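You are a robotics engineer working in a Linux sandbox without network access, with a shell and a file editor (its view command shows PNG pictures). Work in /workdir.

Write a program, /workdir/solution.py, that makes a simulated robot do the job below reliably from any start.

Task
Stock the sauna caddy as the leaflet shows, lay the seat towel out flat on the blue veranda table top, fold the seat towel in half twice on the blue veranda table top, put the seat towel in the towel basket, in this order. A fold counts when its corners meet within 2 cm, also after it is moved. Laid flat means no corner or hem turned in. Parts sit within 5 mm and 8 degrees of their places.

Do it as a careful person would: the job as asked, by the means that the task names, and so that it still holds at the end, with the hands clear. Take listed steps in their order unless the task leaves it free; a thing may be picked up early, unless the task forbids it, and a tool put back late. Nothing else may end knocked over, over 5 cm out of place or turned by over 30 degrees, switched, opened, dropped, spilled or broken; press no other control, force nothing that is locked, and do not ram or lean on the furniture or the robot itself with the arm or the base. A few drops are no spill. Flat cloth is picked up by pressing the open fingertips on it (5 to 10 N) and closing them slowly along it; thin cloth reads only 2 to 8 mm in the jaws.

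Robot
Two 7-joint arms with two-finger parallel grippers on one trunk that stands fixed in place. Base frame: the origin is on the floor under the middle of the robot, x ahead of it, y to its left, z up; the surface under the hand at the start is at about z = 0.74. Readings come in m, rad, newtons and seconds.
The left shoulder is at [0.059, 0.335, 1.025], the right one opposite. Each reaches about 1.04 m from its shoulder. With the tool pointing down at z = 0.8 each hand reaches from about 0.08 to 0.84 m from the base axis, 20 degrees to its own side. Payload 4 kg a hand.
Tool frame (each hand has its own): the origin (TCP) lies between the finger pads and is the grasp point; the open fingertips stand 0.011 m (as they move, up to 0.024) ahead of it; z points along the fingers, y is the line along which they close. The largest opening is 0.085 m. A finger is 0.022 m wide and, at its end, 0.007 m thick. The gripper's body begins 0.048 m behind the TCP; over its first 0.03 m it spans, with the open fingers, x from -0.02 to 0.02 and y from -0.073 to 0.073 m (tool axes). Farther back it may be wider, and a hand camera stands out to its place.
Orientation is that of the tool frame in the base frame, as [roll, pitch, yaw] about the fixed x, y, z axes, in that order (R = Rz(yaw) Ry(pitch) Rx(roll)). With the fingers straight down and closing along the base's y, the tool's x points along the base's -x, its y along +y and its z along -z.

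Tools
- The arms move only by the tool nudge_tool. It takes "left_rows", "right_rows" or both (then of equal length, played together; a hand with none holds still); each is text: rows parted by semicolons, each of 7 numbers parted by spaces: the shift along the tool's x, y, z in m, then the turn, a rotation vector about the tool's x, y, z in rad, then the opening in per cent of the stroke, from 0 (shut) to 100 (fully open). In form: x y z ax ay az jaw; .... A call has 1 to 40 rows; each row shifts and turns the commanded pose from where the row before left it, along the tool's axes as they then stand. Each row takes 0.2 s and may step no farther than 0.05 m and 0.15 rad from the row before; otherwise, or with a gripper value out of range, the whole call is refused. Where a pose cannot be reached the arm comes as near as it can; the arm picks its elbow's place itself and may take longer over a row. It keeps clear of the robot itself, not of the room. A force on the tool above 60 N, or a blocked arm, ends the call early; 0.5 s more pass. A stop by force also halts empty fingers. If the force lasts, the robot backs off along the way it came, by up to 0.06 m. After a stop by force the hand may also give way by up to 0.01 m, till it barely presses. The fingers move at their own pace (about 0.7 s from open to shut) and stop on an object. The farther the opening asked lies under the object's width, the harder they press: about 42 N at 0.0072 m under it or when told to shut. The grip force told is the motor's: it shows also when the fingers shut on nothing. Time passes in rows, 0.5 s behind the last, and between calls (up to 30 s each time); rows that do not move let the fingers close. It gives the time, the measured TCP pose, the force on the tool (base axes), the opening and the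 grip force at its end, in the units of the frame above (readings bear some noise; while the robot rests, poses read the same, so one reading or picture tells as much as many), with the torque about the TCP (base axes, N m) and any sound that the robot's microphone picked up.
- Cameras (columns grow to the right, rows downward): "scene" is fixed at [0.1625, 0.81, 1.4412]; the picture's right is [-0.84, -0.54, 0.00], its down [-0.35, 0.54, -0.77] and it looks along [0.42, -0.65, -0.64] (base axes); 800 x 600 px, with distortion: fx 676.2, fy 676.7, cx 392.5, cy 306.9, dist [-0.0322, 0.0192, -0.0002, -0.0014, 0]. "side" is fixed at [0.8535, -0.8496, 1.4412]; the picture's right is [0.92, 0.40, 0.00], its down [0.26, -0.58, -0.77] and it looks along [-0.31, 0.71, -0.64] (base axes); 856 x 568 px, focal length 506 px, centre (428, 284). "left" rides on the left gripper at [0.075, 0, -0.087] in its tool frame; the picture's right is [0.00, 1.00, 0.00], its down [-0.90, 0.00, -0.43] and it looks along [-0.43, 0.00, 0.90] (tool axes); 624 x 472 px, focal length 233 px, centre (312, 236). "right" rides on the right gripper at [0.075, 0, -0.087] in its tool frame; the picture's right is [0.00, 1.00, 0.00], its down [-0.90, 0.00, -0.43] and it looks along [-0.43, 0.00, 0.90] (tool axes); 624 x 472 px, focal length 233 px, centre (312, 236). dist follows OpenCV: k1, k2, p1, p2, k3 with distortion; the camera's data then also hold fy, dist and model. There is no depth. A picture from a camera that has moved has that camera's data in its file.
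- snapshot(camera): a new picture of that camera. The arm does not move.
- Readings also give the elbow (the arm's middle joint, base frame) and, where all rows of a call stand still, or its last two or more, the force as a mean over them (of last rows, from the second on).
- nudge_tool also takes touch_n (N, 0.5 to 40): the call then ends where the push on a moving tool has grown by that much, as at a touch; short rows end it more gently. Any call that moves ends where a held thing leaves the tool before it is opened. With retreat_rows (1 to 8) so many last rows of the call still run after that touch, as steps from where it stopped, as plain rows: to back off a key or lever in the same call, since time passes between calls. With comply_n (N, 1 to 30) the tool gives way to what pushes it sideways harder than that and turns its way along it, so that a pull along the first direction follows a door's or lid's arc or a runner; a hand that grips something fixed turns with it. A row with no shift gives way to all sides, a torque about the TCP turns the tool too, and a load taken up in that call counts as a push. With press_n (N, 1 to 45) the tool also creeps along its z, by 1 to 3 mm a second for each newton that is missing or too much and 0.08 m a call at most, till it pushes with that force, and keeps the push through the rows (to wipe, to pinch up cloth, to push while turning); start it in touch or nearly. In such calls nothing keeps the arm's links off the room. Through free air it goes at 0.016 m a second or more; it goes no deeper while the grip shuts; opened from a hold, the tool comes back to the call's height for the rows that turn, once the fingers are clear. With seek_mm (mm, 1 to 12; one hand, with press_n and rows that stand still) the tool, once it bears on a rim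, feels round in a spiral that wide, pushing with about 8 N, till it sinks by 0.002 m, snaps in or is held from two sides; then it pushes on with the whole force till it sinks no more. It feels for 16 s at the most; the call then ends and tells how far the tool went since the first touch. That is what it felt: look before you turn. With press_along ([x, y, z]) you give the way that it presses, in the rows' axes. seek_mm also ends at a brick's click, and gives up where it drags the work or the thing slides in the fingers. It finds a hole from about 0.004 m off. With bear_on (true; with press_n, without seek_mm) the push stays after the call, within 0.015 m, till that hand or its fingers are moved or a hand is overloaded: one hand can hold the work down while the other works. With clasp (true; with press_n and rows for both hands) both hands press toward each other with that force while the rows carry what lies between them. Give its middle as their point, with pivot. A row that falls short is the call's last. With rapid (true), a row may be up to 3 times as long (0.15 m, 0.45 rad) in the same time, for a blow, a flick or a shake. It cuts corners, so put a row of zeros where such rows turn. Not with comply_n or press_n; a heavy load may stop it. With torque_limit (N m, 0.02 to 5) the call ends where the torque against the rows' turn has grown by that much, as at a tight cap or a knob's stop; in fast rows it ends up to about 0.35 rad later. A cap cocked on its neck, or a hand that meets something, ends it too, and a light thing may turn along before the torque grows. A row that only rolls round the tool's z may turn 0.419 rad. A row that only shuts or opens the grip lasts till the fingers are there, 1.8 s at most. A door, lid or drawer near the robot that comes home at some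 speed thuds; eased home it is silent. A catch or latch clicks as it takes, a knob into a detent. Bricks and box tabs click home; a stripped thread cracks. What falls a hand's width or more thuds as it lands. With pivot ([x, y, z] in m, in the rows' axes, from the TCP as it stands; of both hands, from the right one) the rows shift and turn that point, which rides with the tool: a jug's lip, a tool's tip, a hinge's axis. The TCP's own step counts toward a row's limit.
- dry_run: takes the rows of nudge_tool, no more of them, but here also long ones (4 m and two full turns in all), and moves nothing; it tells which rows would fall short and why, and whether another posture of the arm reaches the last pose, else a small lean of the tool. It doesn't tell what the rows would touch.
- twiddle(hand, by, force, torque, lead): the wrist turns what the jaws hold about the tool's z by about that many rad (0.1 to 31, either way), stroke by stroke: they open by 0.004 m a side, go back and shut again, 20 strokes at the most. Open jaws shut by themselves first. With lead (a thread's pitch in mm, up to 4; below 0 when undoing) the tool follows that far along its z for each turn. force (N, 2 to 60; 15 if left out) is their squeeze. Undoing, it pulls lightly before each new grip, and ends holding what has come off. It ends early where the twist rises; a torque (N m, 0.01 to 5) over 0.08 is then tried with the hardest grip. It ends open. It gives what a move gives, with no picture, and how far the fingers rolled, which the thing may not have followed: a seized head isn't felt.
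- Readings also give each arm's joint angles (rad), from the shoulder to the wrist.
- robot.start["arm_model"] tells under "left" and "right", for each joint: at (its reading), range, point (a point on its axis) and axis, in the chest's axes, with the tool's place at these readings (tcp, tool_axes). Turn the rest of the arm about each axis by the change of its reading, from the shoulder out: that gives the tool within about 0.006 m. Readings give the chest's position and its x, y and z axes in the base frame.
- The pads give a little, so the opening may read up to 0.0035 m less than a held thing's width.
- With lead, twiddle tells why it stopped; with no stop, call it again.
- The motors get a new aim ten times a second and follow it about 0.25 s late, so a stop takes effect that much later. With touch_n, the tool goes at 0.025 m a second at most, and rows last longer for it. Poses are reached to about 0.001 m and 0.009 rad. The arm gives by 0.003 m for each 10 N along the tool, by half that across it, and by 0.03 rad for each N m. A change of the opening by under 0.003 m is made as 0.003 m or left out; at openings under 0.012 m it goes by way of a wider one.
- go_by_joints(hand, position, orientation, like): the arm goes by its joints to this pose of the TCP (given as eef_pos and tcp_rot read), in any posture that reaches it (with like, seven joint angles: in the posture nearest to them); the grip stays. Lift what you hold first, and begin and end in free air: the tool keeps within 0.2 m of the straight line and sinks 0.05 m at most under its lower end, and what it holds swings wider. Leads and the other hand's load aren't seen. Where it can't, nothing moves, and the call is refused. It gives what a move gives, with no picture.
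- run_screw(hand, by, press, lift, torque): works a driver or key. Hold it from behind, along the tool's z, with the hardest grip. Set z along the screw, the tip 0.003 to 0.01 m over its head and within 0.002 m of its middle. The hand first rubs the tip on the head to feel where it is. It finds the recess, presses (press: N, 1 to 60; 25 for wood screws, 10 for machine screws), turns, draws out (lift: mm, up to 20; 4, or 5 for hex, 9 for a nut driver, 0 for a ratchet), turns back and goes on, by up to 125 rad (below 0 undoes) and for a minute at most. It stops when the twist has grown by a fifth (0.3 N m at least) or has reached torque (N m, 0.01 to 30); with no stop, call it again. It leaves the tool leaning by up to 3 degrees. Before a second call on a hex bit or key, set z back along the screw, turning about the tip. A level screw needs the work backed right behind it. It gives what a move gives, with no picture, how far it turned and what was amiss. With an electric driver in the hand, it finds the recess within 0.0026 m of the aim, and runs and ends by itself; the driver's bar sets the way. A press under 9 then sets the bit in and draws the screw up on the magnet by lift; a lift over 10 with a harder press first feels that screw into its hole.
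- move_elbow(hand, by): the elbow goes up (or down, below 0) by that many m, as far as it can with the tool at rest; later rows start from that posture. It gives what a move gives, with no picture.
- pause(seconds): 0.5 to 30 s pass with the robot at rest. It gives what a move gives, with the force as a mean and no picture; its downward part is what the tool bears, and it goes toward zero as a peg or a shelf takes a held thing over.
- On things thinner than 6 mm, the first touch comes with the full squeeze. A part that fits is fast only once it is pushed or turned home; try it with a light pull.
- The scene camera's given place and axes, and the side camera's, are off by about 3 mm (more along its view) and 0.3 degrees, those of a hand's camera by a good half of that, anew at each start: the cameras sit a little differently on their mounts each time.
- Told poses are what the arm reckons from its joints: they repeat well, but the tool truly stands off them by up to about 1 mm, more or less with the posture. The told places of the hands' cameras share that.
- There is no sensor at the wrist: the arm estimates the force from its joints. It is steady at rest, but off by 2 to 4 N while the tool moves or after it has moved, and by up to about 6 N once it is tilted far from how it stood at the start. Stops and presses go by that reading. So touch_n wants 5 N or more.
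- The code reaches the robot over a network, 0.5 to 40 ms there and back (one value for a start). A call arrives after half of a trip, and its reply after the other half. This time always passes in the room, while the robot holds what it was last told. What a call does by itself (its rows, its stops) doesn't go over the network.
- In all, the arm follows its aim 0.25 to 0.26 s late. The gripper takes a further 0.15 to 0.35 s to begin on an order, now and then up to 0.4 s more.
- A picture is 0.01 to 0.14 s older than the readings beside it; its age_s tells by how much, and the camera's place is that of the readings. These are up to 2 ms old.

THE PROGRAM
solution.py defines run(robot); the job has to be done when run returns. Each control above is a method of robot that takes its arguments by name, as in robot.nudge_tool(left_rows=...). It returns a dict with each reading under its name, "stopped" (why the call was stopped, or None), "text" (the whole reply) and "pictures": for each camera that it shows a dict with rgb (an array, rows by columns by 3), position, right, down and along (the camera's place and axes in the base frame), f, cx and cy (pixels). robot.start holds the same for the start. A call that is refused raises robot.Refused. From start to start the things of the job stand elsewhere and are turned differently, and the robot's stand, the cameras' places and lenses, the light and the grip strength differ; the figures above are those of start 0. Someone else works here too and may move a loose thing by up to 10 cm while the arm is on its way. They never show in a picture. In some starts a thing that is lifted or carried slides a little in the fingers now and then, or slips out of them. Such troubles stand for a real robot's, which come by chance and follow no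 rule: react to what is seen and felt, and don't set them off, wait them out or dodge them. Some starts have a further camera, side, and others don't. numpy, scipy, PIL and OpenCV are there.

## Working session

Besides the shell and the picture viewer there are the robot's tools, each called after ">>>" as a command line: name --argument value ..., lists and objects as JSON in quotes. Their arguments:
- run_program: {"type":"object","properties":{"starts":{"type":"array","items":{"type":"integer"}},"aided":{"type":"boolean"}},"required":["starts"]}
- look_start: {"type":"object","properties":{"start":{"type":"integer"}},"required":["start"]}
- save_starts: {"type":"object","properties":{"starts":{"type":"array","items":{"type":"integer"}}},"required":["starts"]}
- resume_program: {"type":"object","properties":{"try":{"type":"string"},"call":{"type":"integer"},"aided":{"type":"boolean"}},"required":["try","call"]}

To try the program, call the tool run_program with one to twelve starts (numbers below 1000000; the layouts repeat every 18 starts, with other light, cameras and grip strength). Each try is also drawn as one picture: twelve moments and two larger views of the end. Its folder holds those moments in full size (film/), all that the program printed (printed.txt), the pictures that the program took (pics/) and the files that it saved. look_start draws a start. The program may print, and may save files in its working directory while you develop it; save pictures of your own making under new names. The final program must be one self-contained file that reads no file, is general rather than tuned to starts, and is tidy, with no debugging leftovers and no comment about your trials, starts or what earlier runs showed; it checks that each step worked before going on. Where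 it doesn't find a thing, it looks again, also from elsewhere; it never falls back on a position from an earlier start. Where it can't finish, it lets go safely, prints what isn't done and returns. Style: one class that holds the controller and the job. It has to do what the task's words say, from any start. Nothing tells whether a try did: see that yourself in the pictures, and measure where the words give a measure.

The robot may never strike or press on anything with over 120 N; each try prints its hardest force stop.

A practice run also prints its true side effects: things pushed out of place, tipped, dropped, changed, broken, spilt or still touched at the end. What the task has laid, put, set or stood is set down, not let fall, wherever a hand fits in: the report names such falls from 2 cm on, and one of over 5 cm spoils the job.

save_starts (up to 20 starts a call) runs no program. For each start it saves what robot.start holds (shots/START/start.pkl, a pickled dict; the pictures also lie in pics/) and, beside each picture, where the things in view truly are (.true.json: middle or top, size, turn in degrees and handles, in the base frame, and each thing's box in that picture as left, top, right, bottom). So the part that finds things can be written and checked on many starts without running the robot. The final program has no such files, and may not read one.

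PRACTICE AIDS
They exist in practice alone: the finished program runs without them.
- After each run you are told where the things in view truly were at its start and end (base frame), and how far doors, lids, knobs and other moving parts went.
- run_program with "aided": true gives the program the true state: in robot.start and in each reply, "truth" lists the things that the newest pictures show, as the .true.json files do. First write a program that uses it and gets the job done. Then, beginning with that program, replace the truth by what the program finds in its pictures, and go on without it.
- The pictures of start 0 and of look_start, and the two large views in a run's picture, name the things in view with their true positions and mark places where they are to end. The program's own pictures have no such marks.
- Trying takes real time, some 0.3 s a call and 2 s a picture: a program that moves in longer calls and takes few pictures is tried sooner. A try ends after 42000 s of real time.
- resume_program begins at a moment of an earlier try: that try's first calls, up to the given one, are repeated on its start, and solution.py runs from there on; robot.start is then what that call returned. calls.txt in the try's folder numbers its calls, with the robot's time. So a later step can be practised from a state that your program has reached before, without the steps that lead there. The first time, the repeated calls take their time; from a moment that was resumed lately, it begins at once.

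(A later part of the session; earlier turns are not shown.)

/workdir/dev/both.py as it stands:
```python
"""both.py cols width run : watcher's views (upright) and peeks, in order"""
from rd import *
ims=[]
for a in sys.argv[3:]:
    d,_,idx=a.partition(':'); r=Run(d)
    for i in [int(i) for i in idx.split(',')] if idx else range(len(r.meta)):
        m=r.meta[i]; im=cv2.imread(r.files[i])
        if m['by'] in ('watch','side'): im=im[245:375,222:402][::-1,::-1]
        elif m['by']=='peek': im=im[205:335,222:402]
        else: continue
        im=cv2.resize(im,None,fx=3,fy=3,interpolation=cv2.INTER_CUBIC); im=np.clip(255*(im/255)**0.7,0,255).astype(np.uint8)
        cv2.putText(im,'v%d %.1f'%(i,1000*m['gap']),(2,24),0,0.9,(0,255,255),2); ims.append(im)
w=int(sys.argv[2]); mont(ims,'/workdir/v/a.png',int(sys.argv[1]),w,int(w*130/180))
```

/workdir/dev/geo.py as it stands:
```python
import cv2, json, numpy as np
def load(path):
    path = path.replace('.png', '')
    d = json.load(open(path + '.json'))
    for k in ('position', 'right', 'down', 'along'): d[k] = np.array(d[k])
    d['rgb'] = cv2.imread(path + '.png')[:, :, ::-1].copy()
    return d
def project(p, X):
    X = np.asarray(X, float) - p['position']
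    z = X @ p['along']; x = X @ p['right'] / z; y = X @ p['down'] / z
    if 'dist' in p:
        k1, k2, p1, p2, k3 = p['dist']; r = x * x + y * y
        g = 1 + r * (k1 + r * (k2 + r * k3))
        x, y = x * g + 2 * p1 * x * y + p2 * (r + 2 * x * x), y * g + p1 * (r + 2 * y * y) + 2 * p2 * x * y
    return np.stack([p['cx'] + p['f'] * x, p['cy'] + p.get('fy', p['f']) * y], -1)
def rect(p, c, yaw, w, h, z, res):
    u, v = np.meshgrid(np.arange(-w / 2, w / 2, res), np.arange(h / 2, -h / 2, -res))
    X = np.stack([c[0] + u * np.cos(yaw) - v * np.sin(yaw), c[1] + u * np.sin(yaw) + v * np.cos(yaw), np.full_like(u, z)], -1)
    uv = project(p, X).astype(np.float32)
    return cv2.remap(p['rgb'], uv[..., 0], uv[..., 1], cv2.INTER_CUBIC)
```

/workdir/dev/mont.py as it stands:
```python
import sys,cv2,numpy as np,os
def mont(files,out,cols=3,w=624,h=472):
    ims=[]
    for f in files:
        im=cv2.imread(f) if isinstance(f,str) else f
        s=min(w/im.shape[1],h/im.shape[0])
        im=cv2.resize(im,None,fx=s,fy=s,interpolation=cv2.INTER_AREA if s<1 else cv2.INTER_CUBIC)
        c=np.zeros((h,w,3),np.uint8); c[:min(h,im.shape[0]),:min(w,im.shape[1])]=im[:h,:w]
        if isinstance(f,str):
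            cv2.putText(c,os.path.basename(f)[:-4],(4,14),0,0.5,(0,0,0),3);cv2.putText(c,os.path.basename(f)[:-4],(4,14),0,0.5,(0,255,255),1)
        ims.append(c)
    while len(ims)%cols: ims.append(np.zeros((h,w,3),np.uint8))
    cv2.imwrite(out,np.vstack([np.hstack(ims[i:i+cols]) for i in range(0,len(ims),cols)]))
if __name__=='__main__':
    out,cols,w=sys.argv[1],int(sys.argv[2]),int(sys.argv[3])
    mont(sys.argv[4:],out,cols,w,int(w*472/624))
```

View /workdir/runs/059_start11/film.png

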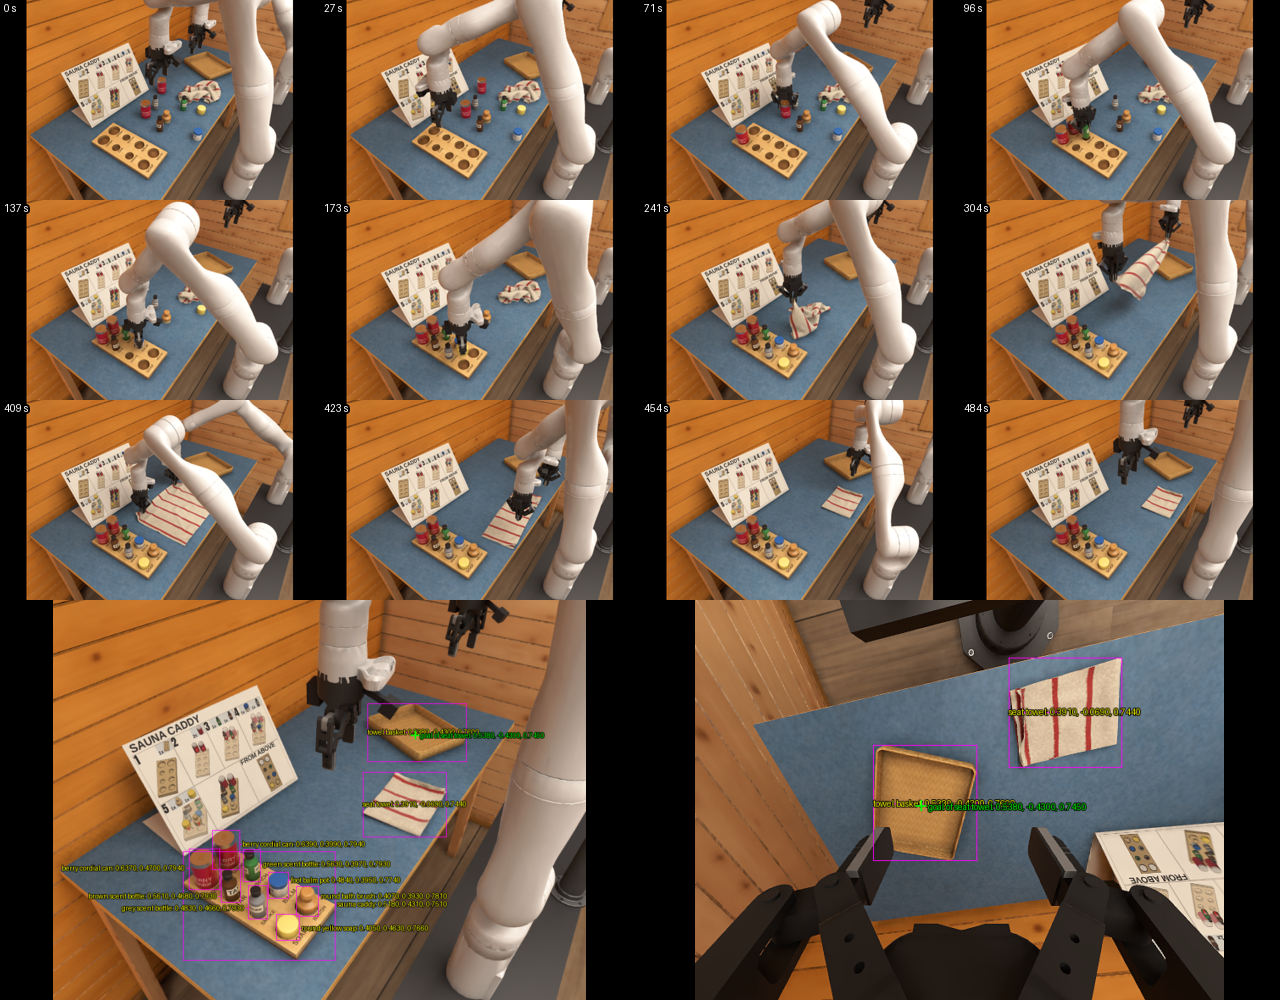

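```bash
cd /workdir/dev; sed -n 934,1500p core.py
```

```text
    # ---- seeing the towel ----

    def room(self, points):
        """How far table points lie from the front edge, the basket, the caddy and the leaflet."""
        def from_box(frame, size):
            return np.linalg.norm(np.maximum(np.abs(within(frame, points)) - np.array(size[:2]) / 2, 0), axis=-1)

        stand = np.r_[placed(self.leaflet, (0.2, 0.0)), self.leaflet[2]]
        return np.stack([points[..., 0] - self.front, from_box(self.basket, BASKET), from_box(self.caddy, CADDY_SIZE),
                         from_box(stand, (0.4, LEAFLET[1]))], -1)

    def look_down(self, hand, place, z):
        """A picture of the table round a place, at which the fingers point from a height."""
        away = unit(place - SHOULDER[hand][:2])
        yaw = SIDE[hand] * max(0.0, SIDE[hand] * bearing(away) + 0.25)
        for back in np.arange(0, 0.3, 0.01):
            pose = self.leaning(hand, place - back * away, z - TABLE, yaw, STROKE)
            if (z - TABLE) * np.linalg.norm(tool_axes(pose)[:2, 2]) < back + 0.005:
                break
        self.go(hand, pose, rest=2)
        return self.look(hand)

    def find_site(self):
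        """Find the basket and the table's edge, and choose where the towel is to lie. Returns whether that worked."""
        for turn in range(4):
            shift = 0.05 * min(turn, 1) * heading(2.4 * turn)
            views = [self.look_down("right", shift + place, 1.12) for place in ((0.36, -0.2), (0.55, -0.3))]
            front, (basket, contrast) = table_front(views[0]), find_basket(views)
            self.note("front", front, "basket", basket, round(contrast, 2))
            if front is not None and contrast > 0.4:
                self.front, self.basket = front, basket
                sites = plane_grid((0.35, -0.25), (0.65, 0.25), 0.005).reshape(-1, 2)
                spare = self.room(sites[:, None] + spaced(SQUARE * TOWEL[::-1], 0.02)).min(1) - (0.055, 0.08, 0.09, 0.06)
                crowding = np.sum(np.minimum(spare, 0) ** 2, axis=1) + 0.02 * np.sum((sites - (0.48, 0.0)) ** 2, axis=1)
                self.site = sites[np.argmin(crowding)]
                self.note("site", self.site, spare[np.argmin(crowding)])
                self.park("right")
                return True
        return False

    def map_towel(self, view):
        grid = plane_grid((self.front, self.basket[1] - 0.1), (self.front + TABLE_DEPTH - 0.05, self.caddy[1] + 0.1), CELL)
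        return map_cloth(view, grid, np.all(self.room(grid) > (0.005, 0.008, 0.008, 0.008), axis=-1))

    def see_towel(self, place, z=1.13):
        """Look at the towel, from higher up or farther aside until all of it shows."""
        cloth = None
        for turn in range(4):
            cloth = self.map_towel(self.look_down("left", place + (0.01, 0.0), min(z + 0.04 * turn, 1.2)))
            if cloth is None:
                place = self.site + 0.12 * heading(2.4 * turn)
            elif cloth.cut:
                place = (cloth.outline.min(0) + cloth.outline.max(0)) / 2
            else:
                break
        return cloth

    # ---- handling the towel ----

    def leaning(self, hand, place, lift, yaw, gap, tilt=(0.0, 0.0), other=None):
        """The most upright reachable pose with the fingertips over a place, clear of the other arm if its pose is given.

        Near the table both fingertips stay equally high, but for a tilt that is asked."""
        azimuth = bearing(np.subtract(place, SHOULDER[hand][:2]))
        yaw = azimuth + SIDE[hand] * np.clip(SIDE[hand] * (yaw - azimuth), 0.13, 5.4)
        away = heading(azimuth - yaw) * np.sign(np.linalg.norm(place - SHOULDER[hand][:2]) - 0.35)
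        ways = [unit(away * (1, 0)), away] if lift < 0.03 and gap > 0.037 else [away]
        for way, lean in ((way, lean) for way in ways for lean in np.arange(0, 0.6 if way[1] == 0 else 1.2, 0.02)):
            ahead, aside = np.sin(lean) * way + tilt @ spin(yaw)
            pose = Pose(0, 0, 0, yaw, np.arcsin(np.clip(ahead / np.sqrt(1 - aside ** 2), -1, 1)), np.arcsin(aside), gap)
            axes = tool_axes(pose)
            tips = raised(place, TABLE + lift + np.abs(axes[2, :2]) @ (0.011, gap / 2 + 0.005))
            pose = Pose(*(tips - tip_reach(gap) * axes[:, 2]), *pose[3:])
            clear = other is None or cdist([wrist(pose)], forearm(OTHER[hand], other)).min() > 0.115
            if clear and self.spare_reach(hand, pose) > 0.012:
                break
        return pose

    def nearest_yaw(self, hand, place, way):
        """The yaw nearest to the hand's own in which its fingers close along a way."""
        yaws = [self.wrist_yaw(hand, place, bearing(way) + turn) for turn in (np.pi / 2, -np.pi / 2)]
        return sorted(yaws, key=lambda choice: abs(choice[0] - self.goal[hand].yaw) + 10 * (choice[1] < 0))[0][0]

    def fits(self, hand, pose):
        """Whether a hand reaches a pose and has room there."""
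        posts = self.obstacles(None)
        posts = posts[np.linalg.norm(posts[:, :2] - pose[:2], axis=1) < 0.2]
        return self.spare_reach(hand, pose) > 0.01 and self.clearance(pose, box_points(hand_boxes(pose.gap), 0.02), posts) > 0.004

    def apart(self, *poses):
        """The least distance between the hands in two poses."""
        one, other = (pose[:3] + box_points(hand_boxes(pose.gap), 0.025) @ tool_axes(pose).T for pose in poses)
        return cdist(one, other).min()

    def park(self, *hands):
        """Take empty hands up and out of the way."""
        paths = {}
        for hand in hands:
            now = self.goal[hand]
            paths[hand] = [now if now.z > 0.88 else self.leaning(hand, now[:2], 0.13, now.yaw, now.gap),
                           self.park_pose(hand)._replace(gap=STROKE)]
        if not self.move(paths):
            for hand in hands:
                self.home(hand)

    def hands_at(self, hold, gap):
        places = {hand: hold[:2] + SIDE[hand] * hold.span / 2 * heading(hold.angle) for hand in SIDE}
        poses = {}
        for hand in sorted(SIDE, key=lambda hand: -places[hand][0]):
            tilt = hold.tilt * forward(hold) - SIDE[hand] * 3 * max(0.0, 0.17 - hold.span) * heading(hold.angle)
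            poses[hand] = self.leaning(hand, places[hand], hold.lift, hold.angle + self.twist[hand], gap, tilt, poses.get(OTHER[hand]))
        return {hand: poses[hand] for hand in SIDE}

    def carry(self, *holds, gap=0.0, pace=0.04, **options):
        """Lead both hands together through some holds. Returns whether they arrived."""
        steps = []
        for hold in holds:
            change = np.subtract(hold, self.hold)
            count = int(np.ceil(max((np.linalg.norm(change[:3]) + abs(change[4]) / 2) / pace, abs(change[3]) / 0.1, 1)))
            steps += [self.hands_at(Hold(*(self.hold + change * (k + 1) / count)), gap) for k in range(count)]
            self.hold = hold
        return self.move({hand: [step[hand] for step in steps] for hand in SIDE}, **options)

    def measure_hold(self):
        """Take the hold from where the shut fingertips are."""
        self.hold = hold_between(*(place + tip_reach(0) * axes[:, 2] - TABLE * UP for place, axes in map(self.tool, SIDE)))

    def grips(self, *hands):
        return all(self.goal[hand].gap == 0 and self.width(hand) > 0.0007 for hand in hands)

    def pinch(self, poses, drift=(0.0, 0.0)):
        """Close the fingertips slowly along the cloth and ease it off the table. Returns whether all hands have cloth.

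        With a drift, the hands move that way as they close, so that the fingers on that side stand still."""
        closing = {}
        for hand, pose in poses.items():
            self.go(hand, pose._replace(z=pose.z - 0.006), touch_n=6)
            self.note("touch", hand, np.round(pose, 3), round(self.tool(hand)[0][2] - pose.z, 4))
            gaps = np.linspace(pose.gap, 0.0, 1 + round(pose.gap / 0.0056))
            late = np.r_[gaps[0], gaps[:-1]]  # the fingers follow a row behind the arm
            sag = np.abs(tool_axes(pose)[2, 1:]) @ [late / 2, [tip_reach(gap) for gap in late]]
            levels = self.tool(hand)[0][2] - 0.0035 + 0.8 * (sag - sag[0])
            places = pose[:2] + np.outer(pose.gap - late, drift) / 2 + np.outer(np.arange(len(gaps)) % 2, 0.001 * heading(pose.yaw))
            closing[hand] = [Pose(*place, z, *pose[3:6], gap) for place, z, gap in zip(places, levels, gaps)]
        self.move(closing, rest=3)
        self.note("shut", [(self.width(hand), self.state[hand + "_ft_force"]) for hand in poses])
        self.move({hand: [path[-1]._replace(z=path[-1].z + rise) for rise in np.geomspace(0.0015, 0.02, 9)]
                   for hand, path in closing.items()}, rest=1)
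        self.note("eased", [self.width(hand) for hand in poses])
        self.peek(*poses)
        return self.grips(*poses)

    def drop(self, *hands):
        """Open the fingers where they are and leave."""
        self.move({hand: [self.goal[hand]._replace(z=self.goal[hand].z + 0.001, gap=0.03)] for hand in hands}, rest=3)
        self.park(*hands)

    def pinch_tip(self, hand, tip, inward):
        """Pinch the cloth just inside a tip of its outline, and deeper in if that fails."""
        for depth in (0.02, 0.035, 0.06):
            place = tip + depth * inward
            pose = self.leaning(hand, place, 0.0, self.nearest_yaw(hand, place, inward), 0.04)
            if self.fits(hand, pose) and pose.x > self.front + 0.015 and self.apart(pose, self.goal[OTHER[hand]]) > 0.03:
                above = self.leaning(hand, place, 0.14, pose.yaw, pose.gap)
                if self.go(hand, above, pose._replace(z=pose.z + 0.04)) and self.pinch({hand: pose}):
                    return True
                self.set_gap(hand, 0.04, rest=2)
                self.go(hand, above)
        return False

    def choose_twist(self, holds, gap):
        """Turn each hand's camera inward or outward, so that both have room in some holds. Returns whether they do."""
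        options = {hand: [] for hand in SIDE}
        for halves in range(-1, 4):
            self.twist = {hand: SIDE[hand] * np.pi * halves for hand in SIDE}
            for hand in SIDE:
                poses = [self.hands_at(hold, gap)[hand] for hold in holds]
                strain = max(abs(pose.yaw - hold.angle - self.twist[hand]) for pose, hold in zip(poses, holds))
                if strain < 0.5 and all(self.fits(hand, pose) for pose in poses):
                    options[hand].append((self.twist[hand], 0.05 * strain + 0.0005 * halves, poses))
        best = -np.inf
        for (left, left_cost, left_poses), (right, right_cost, right_poses) in product(*options.values()):
            apart = min(0.05, *map(self.apart, left_poses, right_poses))
            if apart > 0.02 and apart - left_cost - right_cost > best:
                best, self.twist = apart - left_cost - right_cost, {"left": left, "right": right}
        return best > -np.inf

    def plan_lay(self, grip, gap, end, way, length):
        """The holds that lift cloth till a length hangs free and draw it down along a way to an end; None without room."""
        high = Hold(*(end[:2] - (length + 0.035) * way), end.lift + length + 0.045, end.angle, grip.span)
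        holds = [grip, Hold(*(2 * np.array(grip[:2]) + high[:2]) / 3, high.lift, grip.angle, grip.span), high,
                 high._replace(lift=length + 0.012), shifted(high, 0.05 * way)._replace(lift=length - 0.012),
                 shifted(end, -0.02 * way, 0.018), end, shifted(end, 0.018 * way)]
        if grip.x - grip.span / 2 * abs(np.cos(grip.angle)) > self.front + 0.012 and self.choose_twist(holds, gap):
            return holds
        self.note("no room", np.round(grip, 3), np.round(end, 3))
        return None

    def pinch_pair(self, hold, gap, least=0.0007):
        """Pinch the cloth at both places of a hold, closing across the line between them.

        A tilt pins the cloth under the forward or rear fingers. Returns whether both jaws hold the least thickness."""
        poses = self.hands_at(hold, gap)
        drift = np.sign(hold.tilt) * forward(hold)
        self.park(*SIDE)
        self.hold = Hold(0.45, 0.0, 0.25, np.pi / 2, 0.5)
        ready = self.move({hand: [pose] for hand, pose in self.hands_at(self.hold, gap).items()})
        ready = ready and self.carry(hold._replace(lift=0.14), gap=gap)
        ready = ready and self.move({hand: [pose._replace(z=pose.z + 0.025)] for hand, pose in poses.items()}, rest=1)
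        self.hold = shifted(hold, gap / 2 * drift, 0.02)
        return ready and self.pinch(poses, drift) and all(self.width(hand) > least for hand in SIDE)

    def hang(self, *holds):
        """Lift the pinched cloth through some holds and let it come to rest. Returns whether both hands still have it."""
        hung = self.carry(self.hold._replace(lift=0.05), *holds, rest=5) and self.grips(*SIDE)
        self.note("hung", hung, [self.width(hand) for hand in SIDE])
        self.true_corners("hung")
        return hung

    def lay(self, holds, gap, least=0.0007):
        """Carry out a planned lay, if the jaws catch cloth of some least thickness. Returns whether all went well."""
        if not self.pinch_pair(holds[0], gap, least):
            self.drop(*SIDE)
        elif self.hang(*holds[1:4]) and self.carry(*holds[4:-1], pace=self.LANDING):
            self.release(holds[-1])
            return True
        else:
            self.abandon()
        return False

    def release(self, hold):
        """Open the fingers on the way to a hold, and leave."""
        self.peek(*SIDE)
        self.carry(hold, gap=0.036, rest=3)
        self.carry(hold._replace(lift=0.15), gap=0.036)
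        self.park(*SIDE)

    def abandon(self):
        """Set down in the clear whatever the hands still hold."""
        holding = [hand for hand in SIDE if self.grips(hand)]
        if holding and all(self.goal[hand].gap == 0 for hand in SIDE):
            self.measure_hold()
            aside = sum(SIDE[hand] for hand in holding) * self.hold.span / 2
            self.carry(self.hold._replace(lift=max(self.hold.lift, 0.25)),
                       Hold(self.site[0], self.site[1] - aside / 2, 0.4, np.pi / 2, self.hold.span))
        if len(holding) == 2:
            self.carry(Hold(self.site[0] + 0.08, self.site[1], 0.02, np.pi / 2, min(self.hold.span, 0.3)))
        elif holding:
            hand = holding[0]
            self.park(OTHER[hand])
            self.go(hand, *(self.leaning(hand, self.site + (ahead, SIDE[hand] * aside), lift, 0.0, 0.0)
                            for ahead, aside, lift in ((0.0, -0.05, 0.4), (0.05, 0.12, 0.02))))
        self.drop(*SIDE)

    def draw_out(self, hand):
        """Hang the towel from one hand, draw it along the table, and pinch its tail with the other hand."""
        way = np.array([0.0, SIDE[hand]])
        here, line = np.array(self.goal[hand][:2]), self.site + (0.02, 0.0)
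        self.go(OTHER[hand], self.park_pose(OTHER[hand])._replace(y=line[1] - 0.45 * SIDE[hand], yaw=-0.6 * SIDE[hand]))
        self.go(hand, self.leaning(hand, (2 * here + line) / 3, 0.2, self.goal[hand].yaw, 0.0),
                self.leaning(hand, line - 0.18 * way, 0.55, 0.0, 0.0), rest=4)
        if not self.grips(hand):
            return False
        self.go(hand, *(self.leaning(hand, line + along * way, lift, 0.0, 0.0) for along, lift in ((0.0, 0.4), (0.19, 0.19), (0.23, 0.16))),
                pace=0.035)
        cloth = self.map_towel(self.look_down(OTHER[hand], line - 0.16 * way + (0.03, 0.0), 1.02)) if self.grips(hand) else None
        self.tell("kite")
        if cloth is None:
            return False
        tail = find_tip(cloth, -way)
        corners = [corner for corner in find_corners(cloth) if (corner[0] - tail[0]) @ way < 0.05]
        self.note("corners", np.round(corners, 3).tolist())
        return self.pinch_tip(OTHER[hand], *min(corners or [tail], key=lambda corner: corner[0] @ way))

    def stretch(self):
        """Lift the towel by both hands and part them until it is taut. Returns whether both still have it."""
        self.measure_hold()
        self.twist = {hand: np.pi * np.round(self.goal[hand].yaw / np.pi) - np.pi / 2 for hand in SIDE}
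        place = np.array(self.goal["left"][:2]), np.array(self.goal["right"][:2])
        self.move({hand: [self.leaning(hand, at, 0.17, self.twist[hand] + self.hold.angle, 0.0)] for hand, at in zip(SIDE, place)})
        self.hold = self.hold._replace(lift=0.17)
        if self.grips(*SIDE) and self.carry(Hold(*self.site, 0.3, np.pi / 2, min(self.hold.span, 0.3))):
            self.carry(self.hold._replace(span=0.51), touch_n=5)
            self.measure_hold()
            self.note("span", self.hold.span)
            self.carry(self.hold._replace(span=self.hold.span - 0.012))
        return self.grips(*SIDE)

    def open_heap(self, cloth, turn):
        """Take the towel by a tip and by the corner that then hangs lowest, and lay it down stretched between them."""
        middle = cloth.outline.mean(0)
        tips = sorted((find_tip(cloth, heading(angle)) for angle in np.arange(0, 2 * np.pi, np.pi / 8)),
                      key=lambda found: -np.linalg.norm(found[0] - middle))
        corners = sorted(find_corners(cloth), key=lambda found: bluntness(cloth, found[0], (0.018, 0.035, 0.05)))
        tips = [(tip, inward) for tip, inward in corners[turn % 3 // 2:] + tips[2 * (turn % 4):]
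                if np.all(self.room(tip + 0.02 * inward) > (0.02, 0.06, 0.07, 0.05))]
        tip, inward = tips[0] if tips else (middle, unit(self.site - middle))
        hand = "left" if tip[1] > middle[1] else "right"
        self.park(*SIDE)
        if not self.pinch_tip(hand, tip, inward):
            return self.park(hand)
        for passes in range(3):
            if not (self.draw_out(hand) and self.stretch()):
                return self.abandon()
            if self.hold.span > 0.36 or passes == 2:
                break
            self.carry(self.hold._replace(lift=0.06, span=min(self.hold.span, 0.28)))
            self.drop(hand)
            hand = OTHER[hand]
        line = self.site + (0.11, 0.0) + np.arange(-0.3, 0.3, 0.005)[:, None] * (0, 1)
        free = line[np.all(self.room(line) > (0.0, 0.075, 0.085, 0.045), axis=1) | (np.abs(line - self.site)[:, 1] < 0.15)]
        end = Hold(*free.mean(0), 0.008, np.pi / 2, min(self.hold.span, np.ptp(free[:, 1])))
        if not self.carry(shifted(end, (-0.3, 0.0), 0.31)._replace(span=self.hold.span), shifted(end, (-0.12, 0.0), 0.12), end, pace=0.03):
            return self.abandon()
        self.release(end)

    def lay_by_hem(self, hem):
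        """Take a hem by its ends and lay the towel out behind it. Returns whether there was room to try."""
        line = hem.line
        inward = leftward(line[-1] - line[0])
        ends = [end + 0.014 * unit(inner - end) + 0.012 * inward for end, inner in (line[:2], line[:-3:-1])]
        right, left = sorted(ends, key=lambda end: end[1] + 0.4 * end[0] * (line[0, 1] + line[-1, 1]) / 2)
        grip = hold_between(*raised([left, right], 0.0))
        if hem.drop == TOWEL[1]:
            angle, way = np.pi / 2, heading(np.pi if inward[0] < 0 and hem.merit > 0.8 else 0.0)
        else:
            angle = 0.0 if left[0] > right[0] else np.pi
            way = heading(angle + np.pi / 2)
        for short in (0.02, 0.04, 0.06):
            end = self.site + (hem.drop / 2 - short) * way
            holds = self.plan_lay(grip, 0.04, Hold(*end, 0.004, angle, grip.span), way, hem.drop - 0.02)
            if holds is not None:
                self.last_held = end
                self.lay(holds, 0.04)
                return True
        return False

    def smooth(self, corners):
        """Skim outward over each pair of opposite corners, just clear of the flat cloth."""
        outward = unit(unit(corners - np.roll(corners, 1, 0)) + unit(corners - np.roll(corners, -1, 0)))
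        self.park(*SIDE)
        for pair in ((0, 2), (1, 3)):
            paths = {}
            for hand, k in zip(SIDE, sorted(pair, key=lambda k: -corners[k, 1])):
                yaw = self.nearest_yaw(hand, corners[k], outward[k])
                for beyond, turn in product((0.02, 0.005, -0.01), (0.0, SIDE[hand] * np.pi, -SIDE[hand] * np.pi)):
                    path = [self.leaning(hand, corners[k] + along * outward[k], lift, yaw + turn, 0.0)
                            for along, lift in ((-0.07, 0.13), (-0.07, 0.025), (-0.07, 0.004), (beyond, 0.004), (beyond, 0.13))]
                    if abs(path[3].yaw - yaw - turn) < 0.5 and self.fits(hand, path[3]):
                        paths[hand] = path
                        break
            self.note("skim", {hand: np.round(path[3][:4], 2) for hand, path in paths.items()})
            if paths and self.move({hand: path[:2] for hand, path in paths.items()}):
                self.move({hand: path[2:4] for hand, path in paths.items()}, pace=0.02)
                self.move({hand: path[4:] for hand, path in paths.items()})
        self.park(*SIDE)

    def lies_as(self, cloth, size, stray, misfit):
        """The corners, long side first, if the cloth lies as a rectangle of a size within some limits; otherwise None."""
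        if cloth is None or cloth.cut:
            return None
        corners, strayed = fit_sheet(cloth)
        sides = np.linalg.norm(np.roll(corners, -1, 0) - corners, axis=1)
        first = int(sides[0] + sides[2] < sides[1] + sides[3])
        errors = np.roll(sides, -first) - np.tile(size, 2)
        self.note("sheet", np.round(errors * 1000), "stray", round(strayed * 1000, 1), "area", round(cloth.area / np.prod(size), 3))
        return np.roll(corners, -first, 0) if strayed < stray and np.abs(errors).max() < misfit else None

    def spread(self, cloth, turn):
        """Open the towel further: by a hem where one shows, otherwise by its tips."""
        hems = find_hems(cloth) if self.stalled < 3 else []
        hems.sort(key=lambda hem: 0.15 * (np.linalg.norm(hem.line[[0, -1]].mean(0) - self.last_held) < 0.09) - hem.merit)
        self.note("hems", [(np.round(hem.line[[0, -1]], 3).tolist(), round(hem.merit, 2)) for hem in hems[:3]])
        if any(self.lay_by_hem(hem) for hem in hems[:8]):
            self.stalled = self.stalled + 1 if cloth.area < 0.75 * np.prod(TOWEL) else 0
        else:
            self.stalled = 0
            self.open_heap(cloth, turn)

    def fold_first(self, corners):
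        """Fold the flat towel across its long side: lift it by the line of the crease and draw it down again."""
        near, far = sorted(((corners[0] + corners[1]) / 2, (corners[2] + corners[3]) / 2), key=lambda end: end[0])
        inset = 0.014 * unit(far - near)
        grip = hold_between(*raised([near + inset, far - inset], 0.0))
        way, length = heading(np.pi / 2), TOWEL[0] / 2 - 0.02
        holds = self.plan_lay(grip, 0.054, Hold(*(self.site + (length / 2 + 0.01) * way), 0.004, np.pi, grip.span), way, length)
        self.note("STEP first")
        if holds is not None:
            self.lay(holds, 0.054, least=0.0017)
        return holds is not None

    def fold(self, corners, angle, length, grips, depth, least, over=0.0, aside=0.0, skew=0.0):
        """Bring one edge over to the opposite one. The hands stand along an angle, at two distances from the right end.

        They grip some way from the loose corners, which then spring flat by themselves."""
        pairs = np.split(corners[np.argsort(corners @ heading(angle - np.pi / 2))], 2)
        ends = [sorted(pair, key=lambda corner: -corner @ heading(angle)) for pair in pairs]
        goal, edge = (hold_between(*raised(right + np.outer(grips, unit(left - right)), 0.0)) for left, right in ends)
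        gap, flap = depth + 0.012, length / 2 - depth
        grip = shifted(edge, (gap / 2 - depth) * forward(edge))._replace(tilt=-0.05)
        goal = shifted(goal, aside * heading(goal.angle))._replace(angle=goal.angle - skew)
        way = forward(goal)
        arc = [shifted(goal, (length / 2 + flap * np.cos(swing)) * way, 0.85 * flap * np.sin(swing))
               ._replace(tilt=-self.LEAN2 * max(0.0, swing - 1.2) / 1.1) for swing in np.arange(0.5, 2.4, 0.3)]
        goal = goal._replace(tilt=-self.LEAN2)
        landing = shifted(goal, (depth + 0.012) * way, 0.035), shifted(goal, (depth - over) * way, 0.014)
        if not (self.choose_twist([grip, *arc, *landing], gap) and self.pinch_pair(grip, gap, least)):
            return self.drop(*SIDE)
        self.true_corners("pinched")
        if not self.carry(*arc, pace=0.03, rest=1):
            return self.abandon()
        self.carry(*landing, pace=0.015, rest=1)
        self.true_corners("down")
        self.carry(shifted(self.hold, -0.012 * way), gap=0.028, rest=3)
        self.peek(*SIDE)
        self.carry(goal._replace(lift=self.SKIM), gap=0.028, pace=0.012)
        self.carry(shifted(goal, -0.01 * way, 0.13)._replace(tilt=0.0), gap=0.028)
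        self.park(*SIDE)

    def turn_stack(self, middle, place, turn):
        """Slide the folded towel under the right hand's open fingers to a place, and turn it on the way."""
        path = [self.leaning("right", middle + share * (place - middle), 0.0, share * turn - 0.6, STROKE)
                for share in np.linspace(0, 1, 4 + int(8 * abs(turn)))]
        self.park("left")
        if self.go("right", *(path[0]._replace(z=path[0].z + lift) for lift in (0.1, 0.025)), rest=1):
            self.go("right", path[0], touch_n=5)
            lift = self.tool("right")[0][2] - path[0].z - 0.0005
            self.go("right", *(pose._replace(z=pose.z + lift) for pose in path), rest=1)
        self.park("right")

    def stow(self, corners):
        """Pinch the folded towel's last crease into a ridge, and draw the towel by it straight over the basket's rim."""
        depth, gap, way = self.DEPTH3, self.DEPTH3 + 0.012, heading(self.basket[2] - np.pi / 2)
        crease = corners[np.argsort(corners @ way)[2:]].mean(0)
        place, wall = crease - (depth - gap / 2) * way, self.basket[:2] - BASKET[1] / 2 * way
        pose = self.leaning("right", place, 0.0, self.nearest_yaw("right", place, way), gap, -0.07 * way)
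        self.note("STEP stow")
        self.park("left")
        self.go("right", *(pose._replace(z=pose.z + lift) for lift in (0.1, 0.025)), rest=1)
        if not self.pinch({"right": pose}, -way):
            return self.drop("right")
        self.true_corners("pinched")
        path = [self.leaning("right", wall + along * way, lift, pose.yaw, 0.0) for along, lift in (
            (-0.06, 0.03), (-0.03, self.LIFT3), (0.02, self.LIFT3), (0.05, 0.045), (0.1, 0.035), (0.165, 0.02), (0.172, 0.014))]
        self.go("right", *path[:3], pace=0.02)
        self.true_corners("rim")
        self.peek("right")
        self.go("right", *path[3:], pace=0.02)
        self.true_corners("in")
        self.go("right", self.leaning("right", wall + 0.177 * way, 0.018, pose.yaw, 0.03), rest=3)
        self.rise("right", 0.9)
        return True

    def tend_towel(self):
        """Spread, fold and stow the towel, going by how it lies after each step. Returns whether it ends in the basket."""
        stage, place, crease = HEAPED, self.site, heading(0.0)
        for turn in range(self.ROUNDS):
            cloth = self.see_towel(place, 1.13 if stage < QUARTERED else 1.0)
            self.tell("round")
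            if cloth is None:
                continue
            place = self.site
            quarter = self.lies_as(cloth, np.array(TOWEL) / 2, 0.025, 0.03) if stage >= QUARTERED else None
            half = self.lies_as(cloth, (TOWEL[1], TOWEL[0] / 2), 0.015, 0.018) if stage >= HALVED and quarter is None else None
            whole = self.lies_as(cloth, TOWEL, *((0.009, 0.012) if stage >= SMOOTHED else (0.035, 0.025))) if quarter is None and half is None else None
            if quarter is not None:
                self.inspect(quarter)
                way, across = heading(self.basket[2] - np.pi / 2), leftward(quarter[1] - quarter[0] + quarter[2] - quarter[3])
                swerve = wrap(bearing(way) - bearing(across * np.sign(across @ crease)))
                place, crease = self.basket[:2] - 0.255 * way, way
                if abs(swerve) > 0.09 or np.linalg.norm(quarter.mean(0) - place) > 0.012:
                    self.note("STEP turn", round(swerve, 2), quarter.mean(0) - place)
                    self.turn_stack(quarter.mean(0), place, swerve)
                elif self.stow(quarter):
                    return True
            elif half is not None:
                self.note("STEP second")
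                self.fold(half, np.pi / 2, TOWEL[1], (TOWEL[0] / 2 - 0.018, self.INSET2), self.DEPTH2, 0.0027, self.OVER, -self.ASIDE)
                stage, place, crease = QUARTERED, half.mean(0) - (0.06, 0.0), heading(0.0)
            elif whole is not None and stage >= SMOOTHED and self.fold_first(whole):
                stage = HALVED
            elif whole is not None and stage < SMOOTHED:
                self.note("STEP smooth")
                self.smooth(whole)
                stage = SMOOTHED
            else:
                self.note("STEP spread")
                self.spread(cloth, turn)
                stage = HEAPED
        return False


def run(robot):
    pass
```

```bash
cd /workdir/dev; python both.py 4 400 059; cat rd.py | head -40
```

```text
"""reading runs"""
import sys, glob, pickle, os
sys.path.insert(0, '/workdir/dev')
from core import *
import geo
from mont import mont
np.set_printoptions(suppress=True, linewidth=200, precision=4)
class _R: pass
def job(cls=SaunaJob):
    r = _R(); r.start = pickle.load(open('/workdir/shots/0/start.pkl', 'rb')); return cls(r)
class Run:
    def __init__(s, d, cls=SaunaJob):
        s.d = d if os.path.isdir(d) else glob.glob('/workdir/runs/' + d)[0]
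        s.meta = pickle.load(open(s.d + '/views.pkl', 'rb'))
        s.files = [f for f in sorted(glob.glob(s.d + '/pics/*.png'), key=lambda f: int(os.path.basename(f).split('_')[0])) if not os.path.basename(f).startswith('000') and ('left' in f[-10:] or 'right' in f[-10:])]
        s.files = s.files[len(s.files) - len(s.meta):]
        s.j = job(cls)
    def view(s, i):
        m = s.meta[i]; s.j.mount[m['hand']] = m['mount']
        v = s.j.make_view(m['hand'], geo.load(s.files[i]), m['tool'], m['gap']); v['meta'] = m
        return v
    def bgr(s, i):
        im = cv2.imread(s.files[i]); cv2.putText(im, f'v{i}', (4, 460), 0, 0.8, (0, 255, 255), 2); return im
if __name__ == '__main__':
    r = Run(sys.argv[1]); cols = int(sys.argv[2]); w = int(sys.argv[3]); idx = []
    for a in sys.argv[4:]:
        idx += list(range(int(a.split(':')[0]), min(len(r.meta), int(a.split(':')[1])))) if ':' in a else [int(a)]
    mont([r.bgr(i) for i in idx], '/workdir/v/a.png', cols, w, int(w * 472 / 624))Traceback (most recent call last):
  File "/workdir/dev/both.py", line 5, in <module>
    d,_,idx=a.partition(':'); r=Run(d)
                                ~~~^^^
  File "/workdir/dev/rd.py", line 13, in __init__
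    s.d = d if os.path.isdir(d) else glob.glob('/workdir/runs/' + d)[0]
                                     ~~~~~~~~~~~~~~~~~~~~~~~~~~~~~~~^^^
IndexError: list index out of range
```

View /workdir/v/a.png

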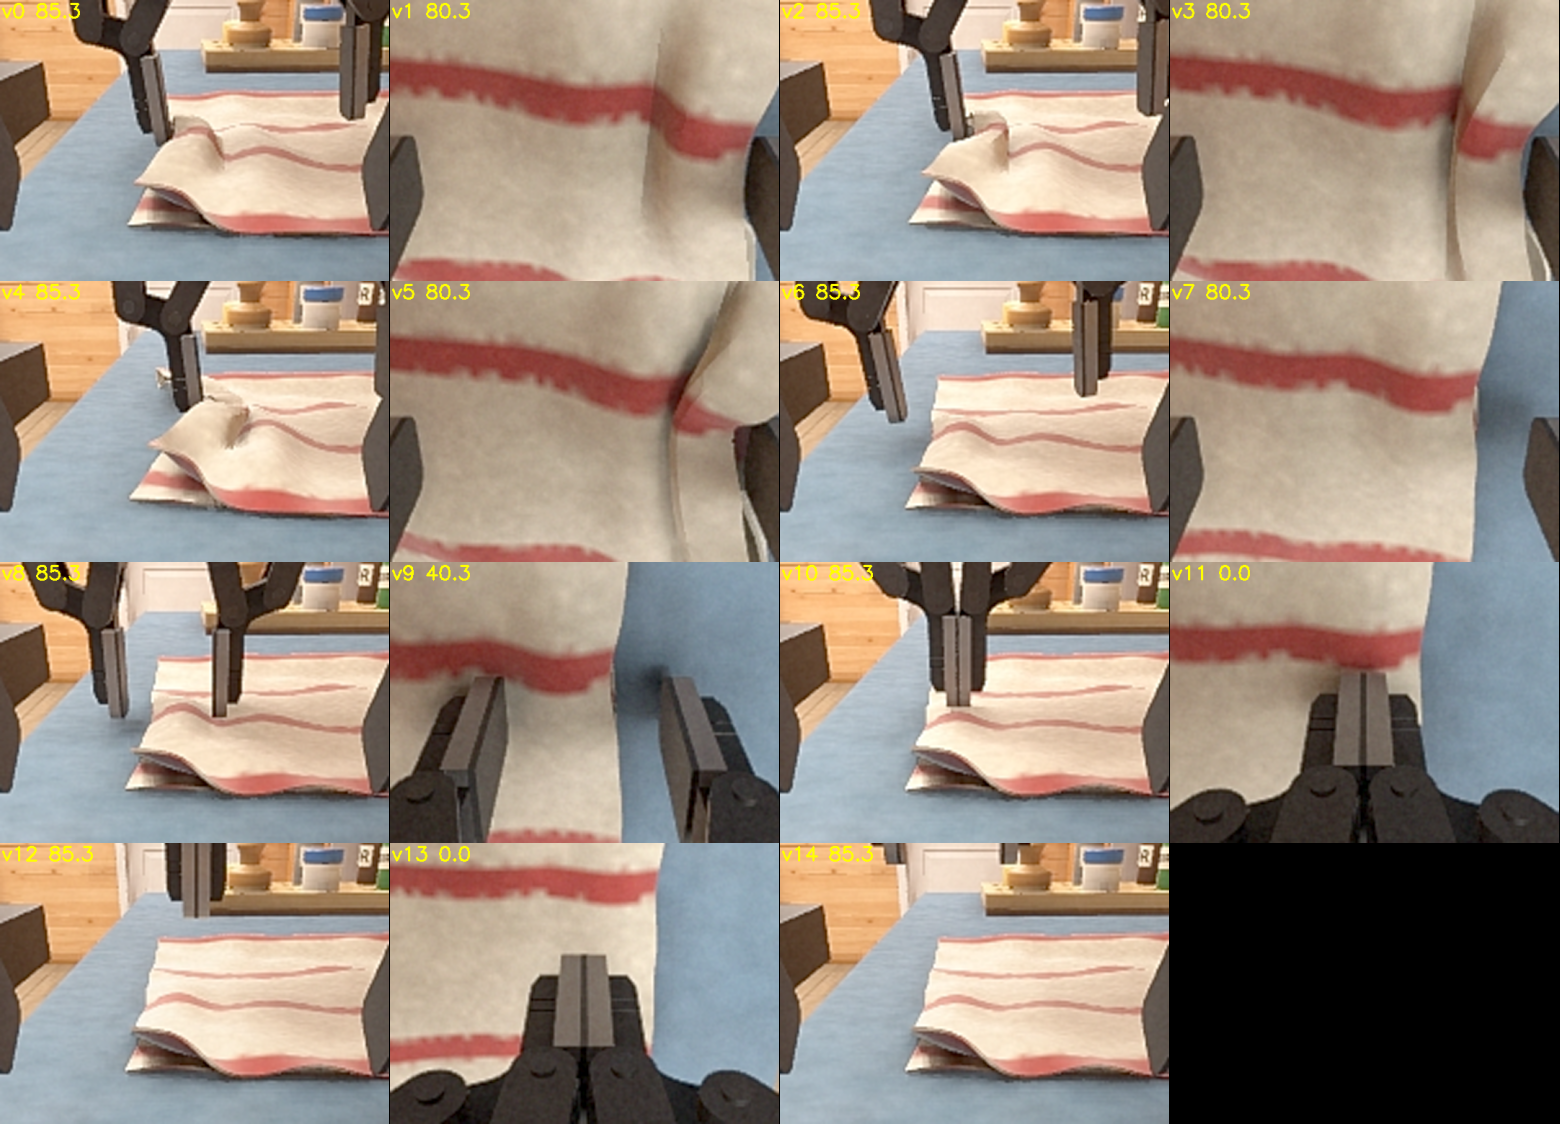

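```bash
cd /workdir/dev; python both.py 4 400 '059*'
```

```text
(no output)
```

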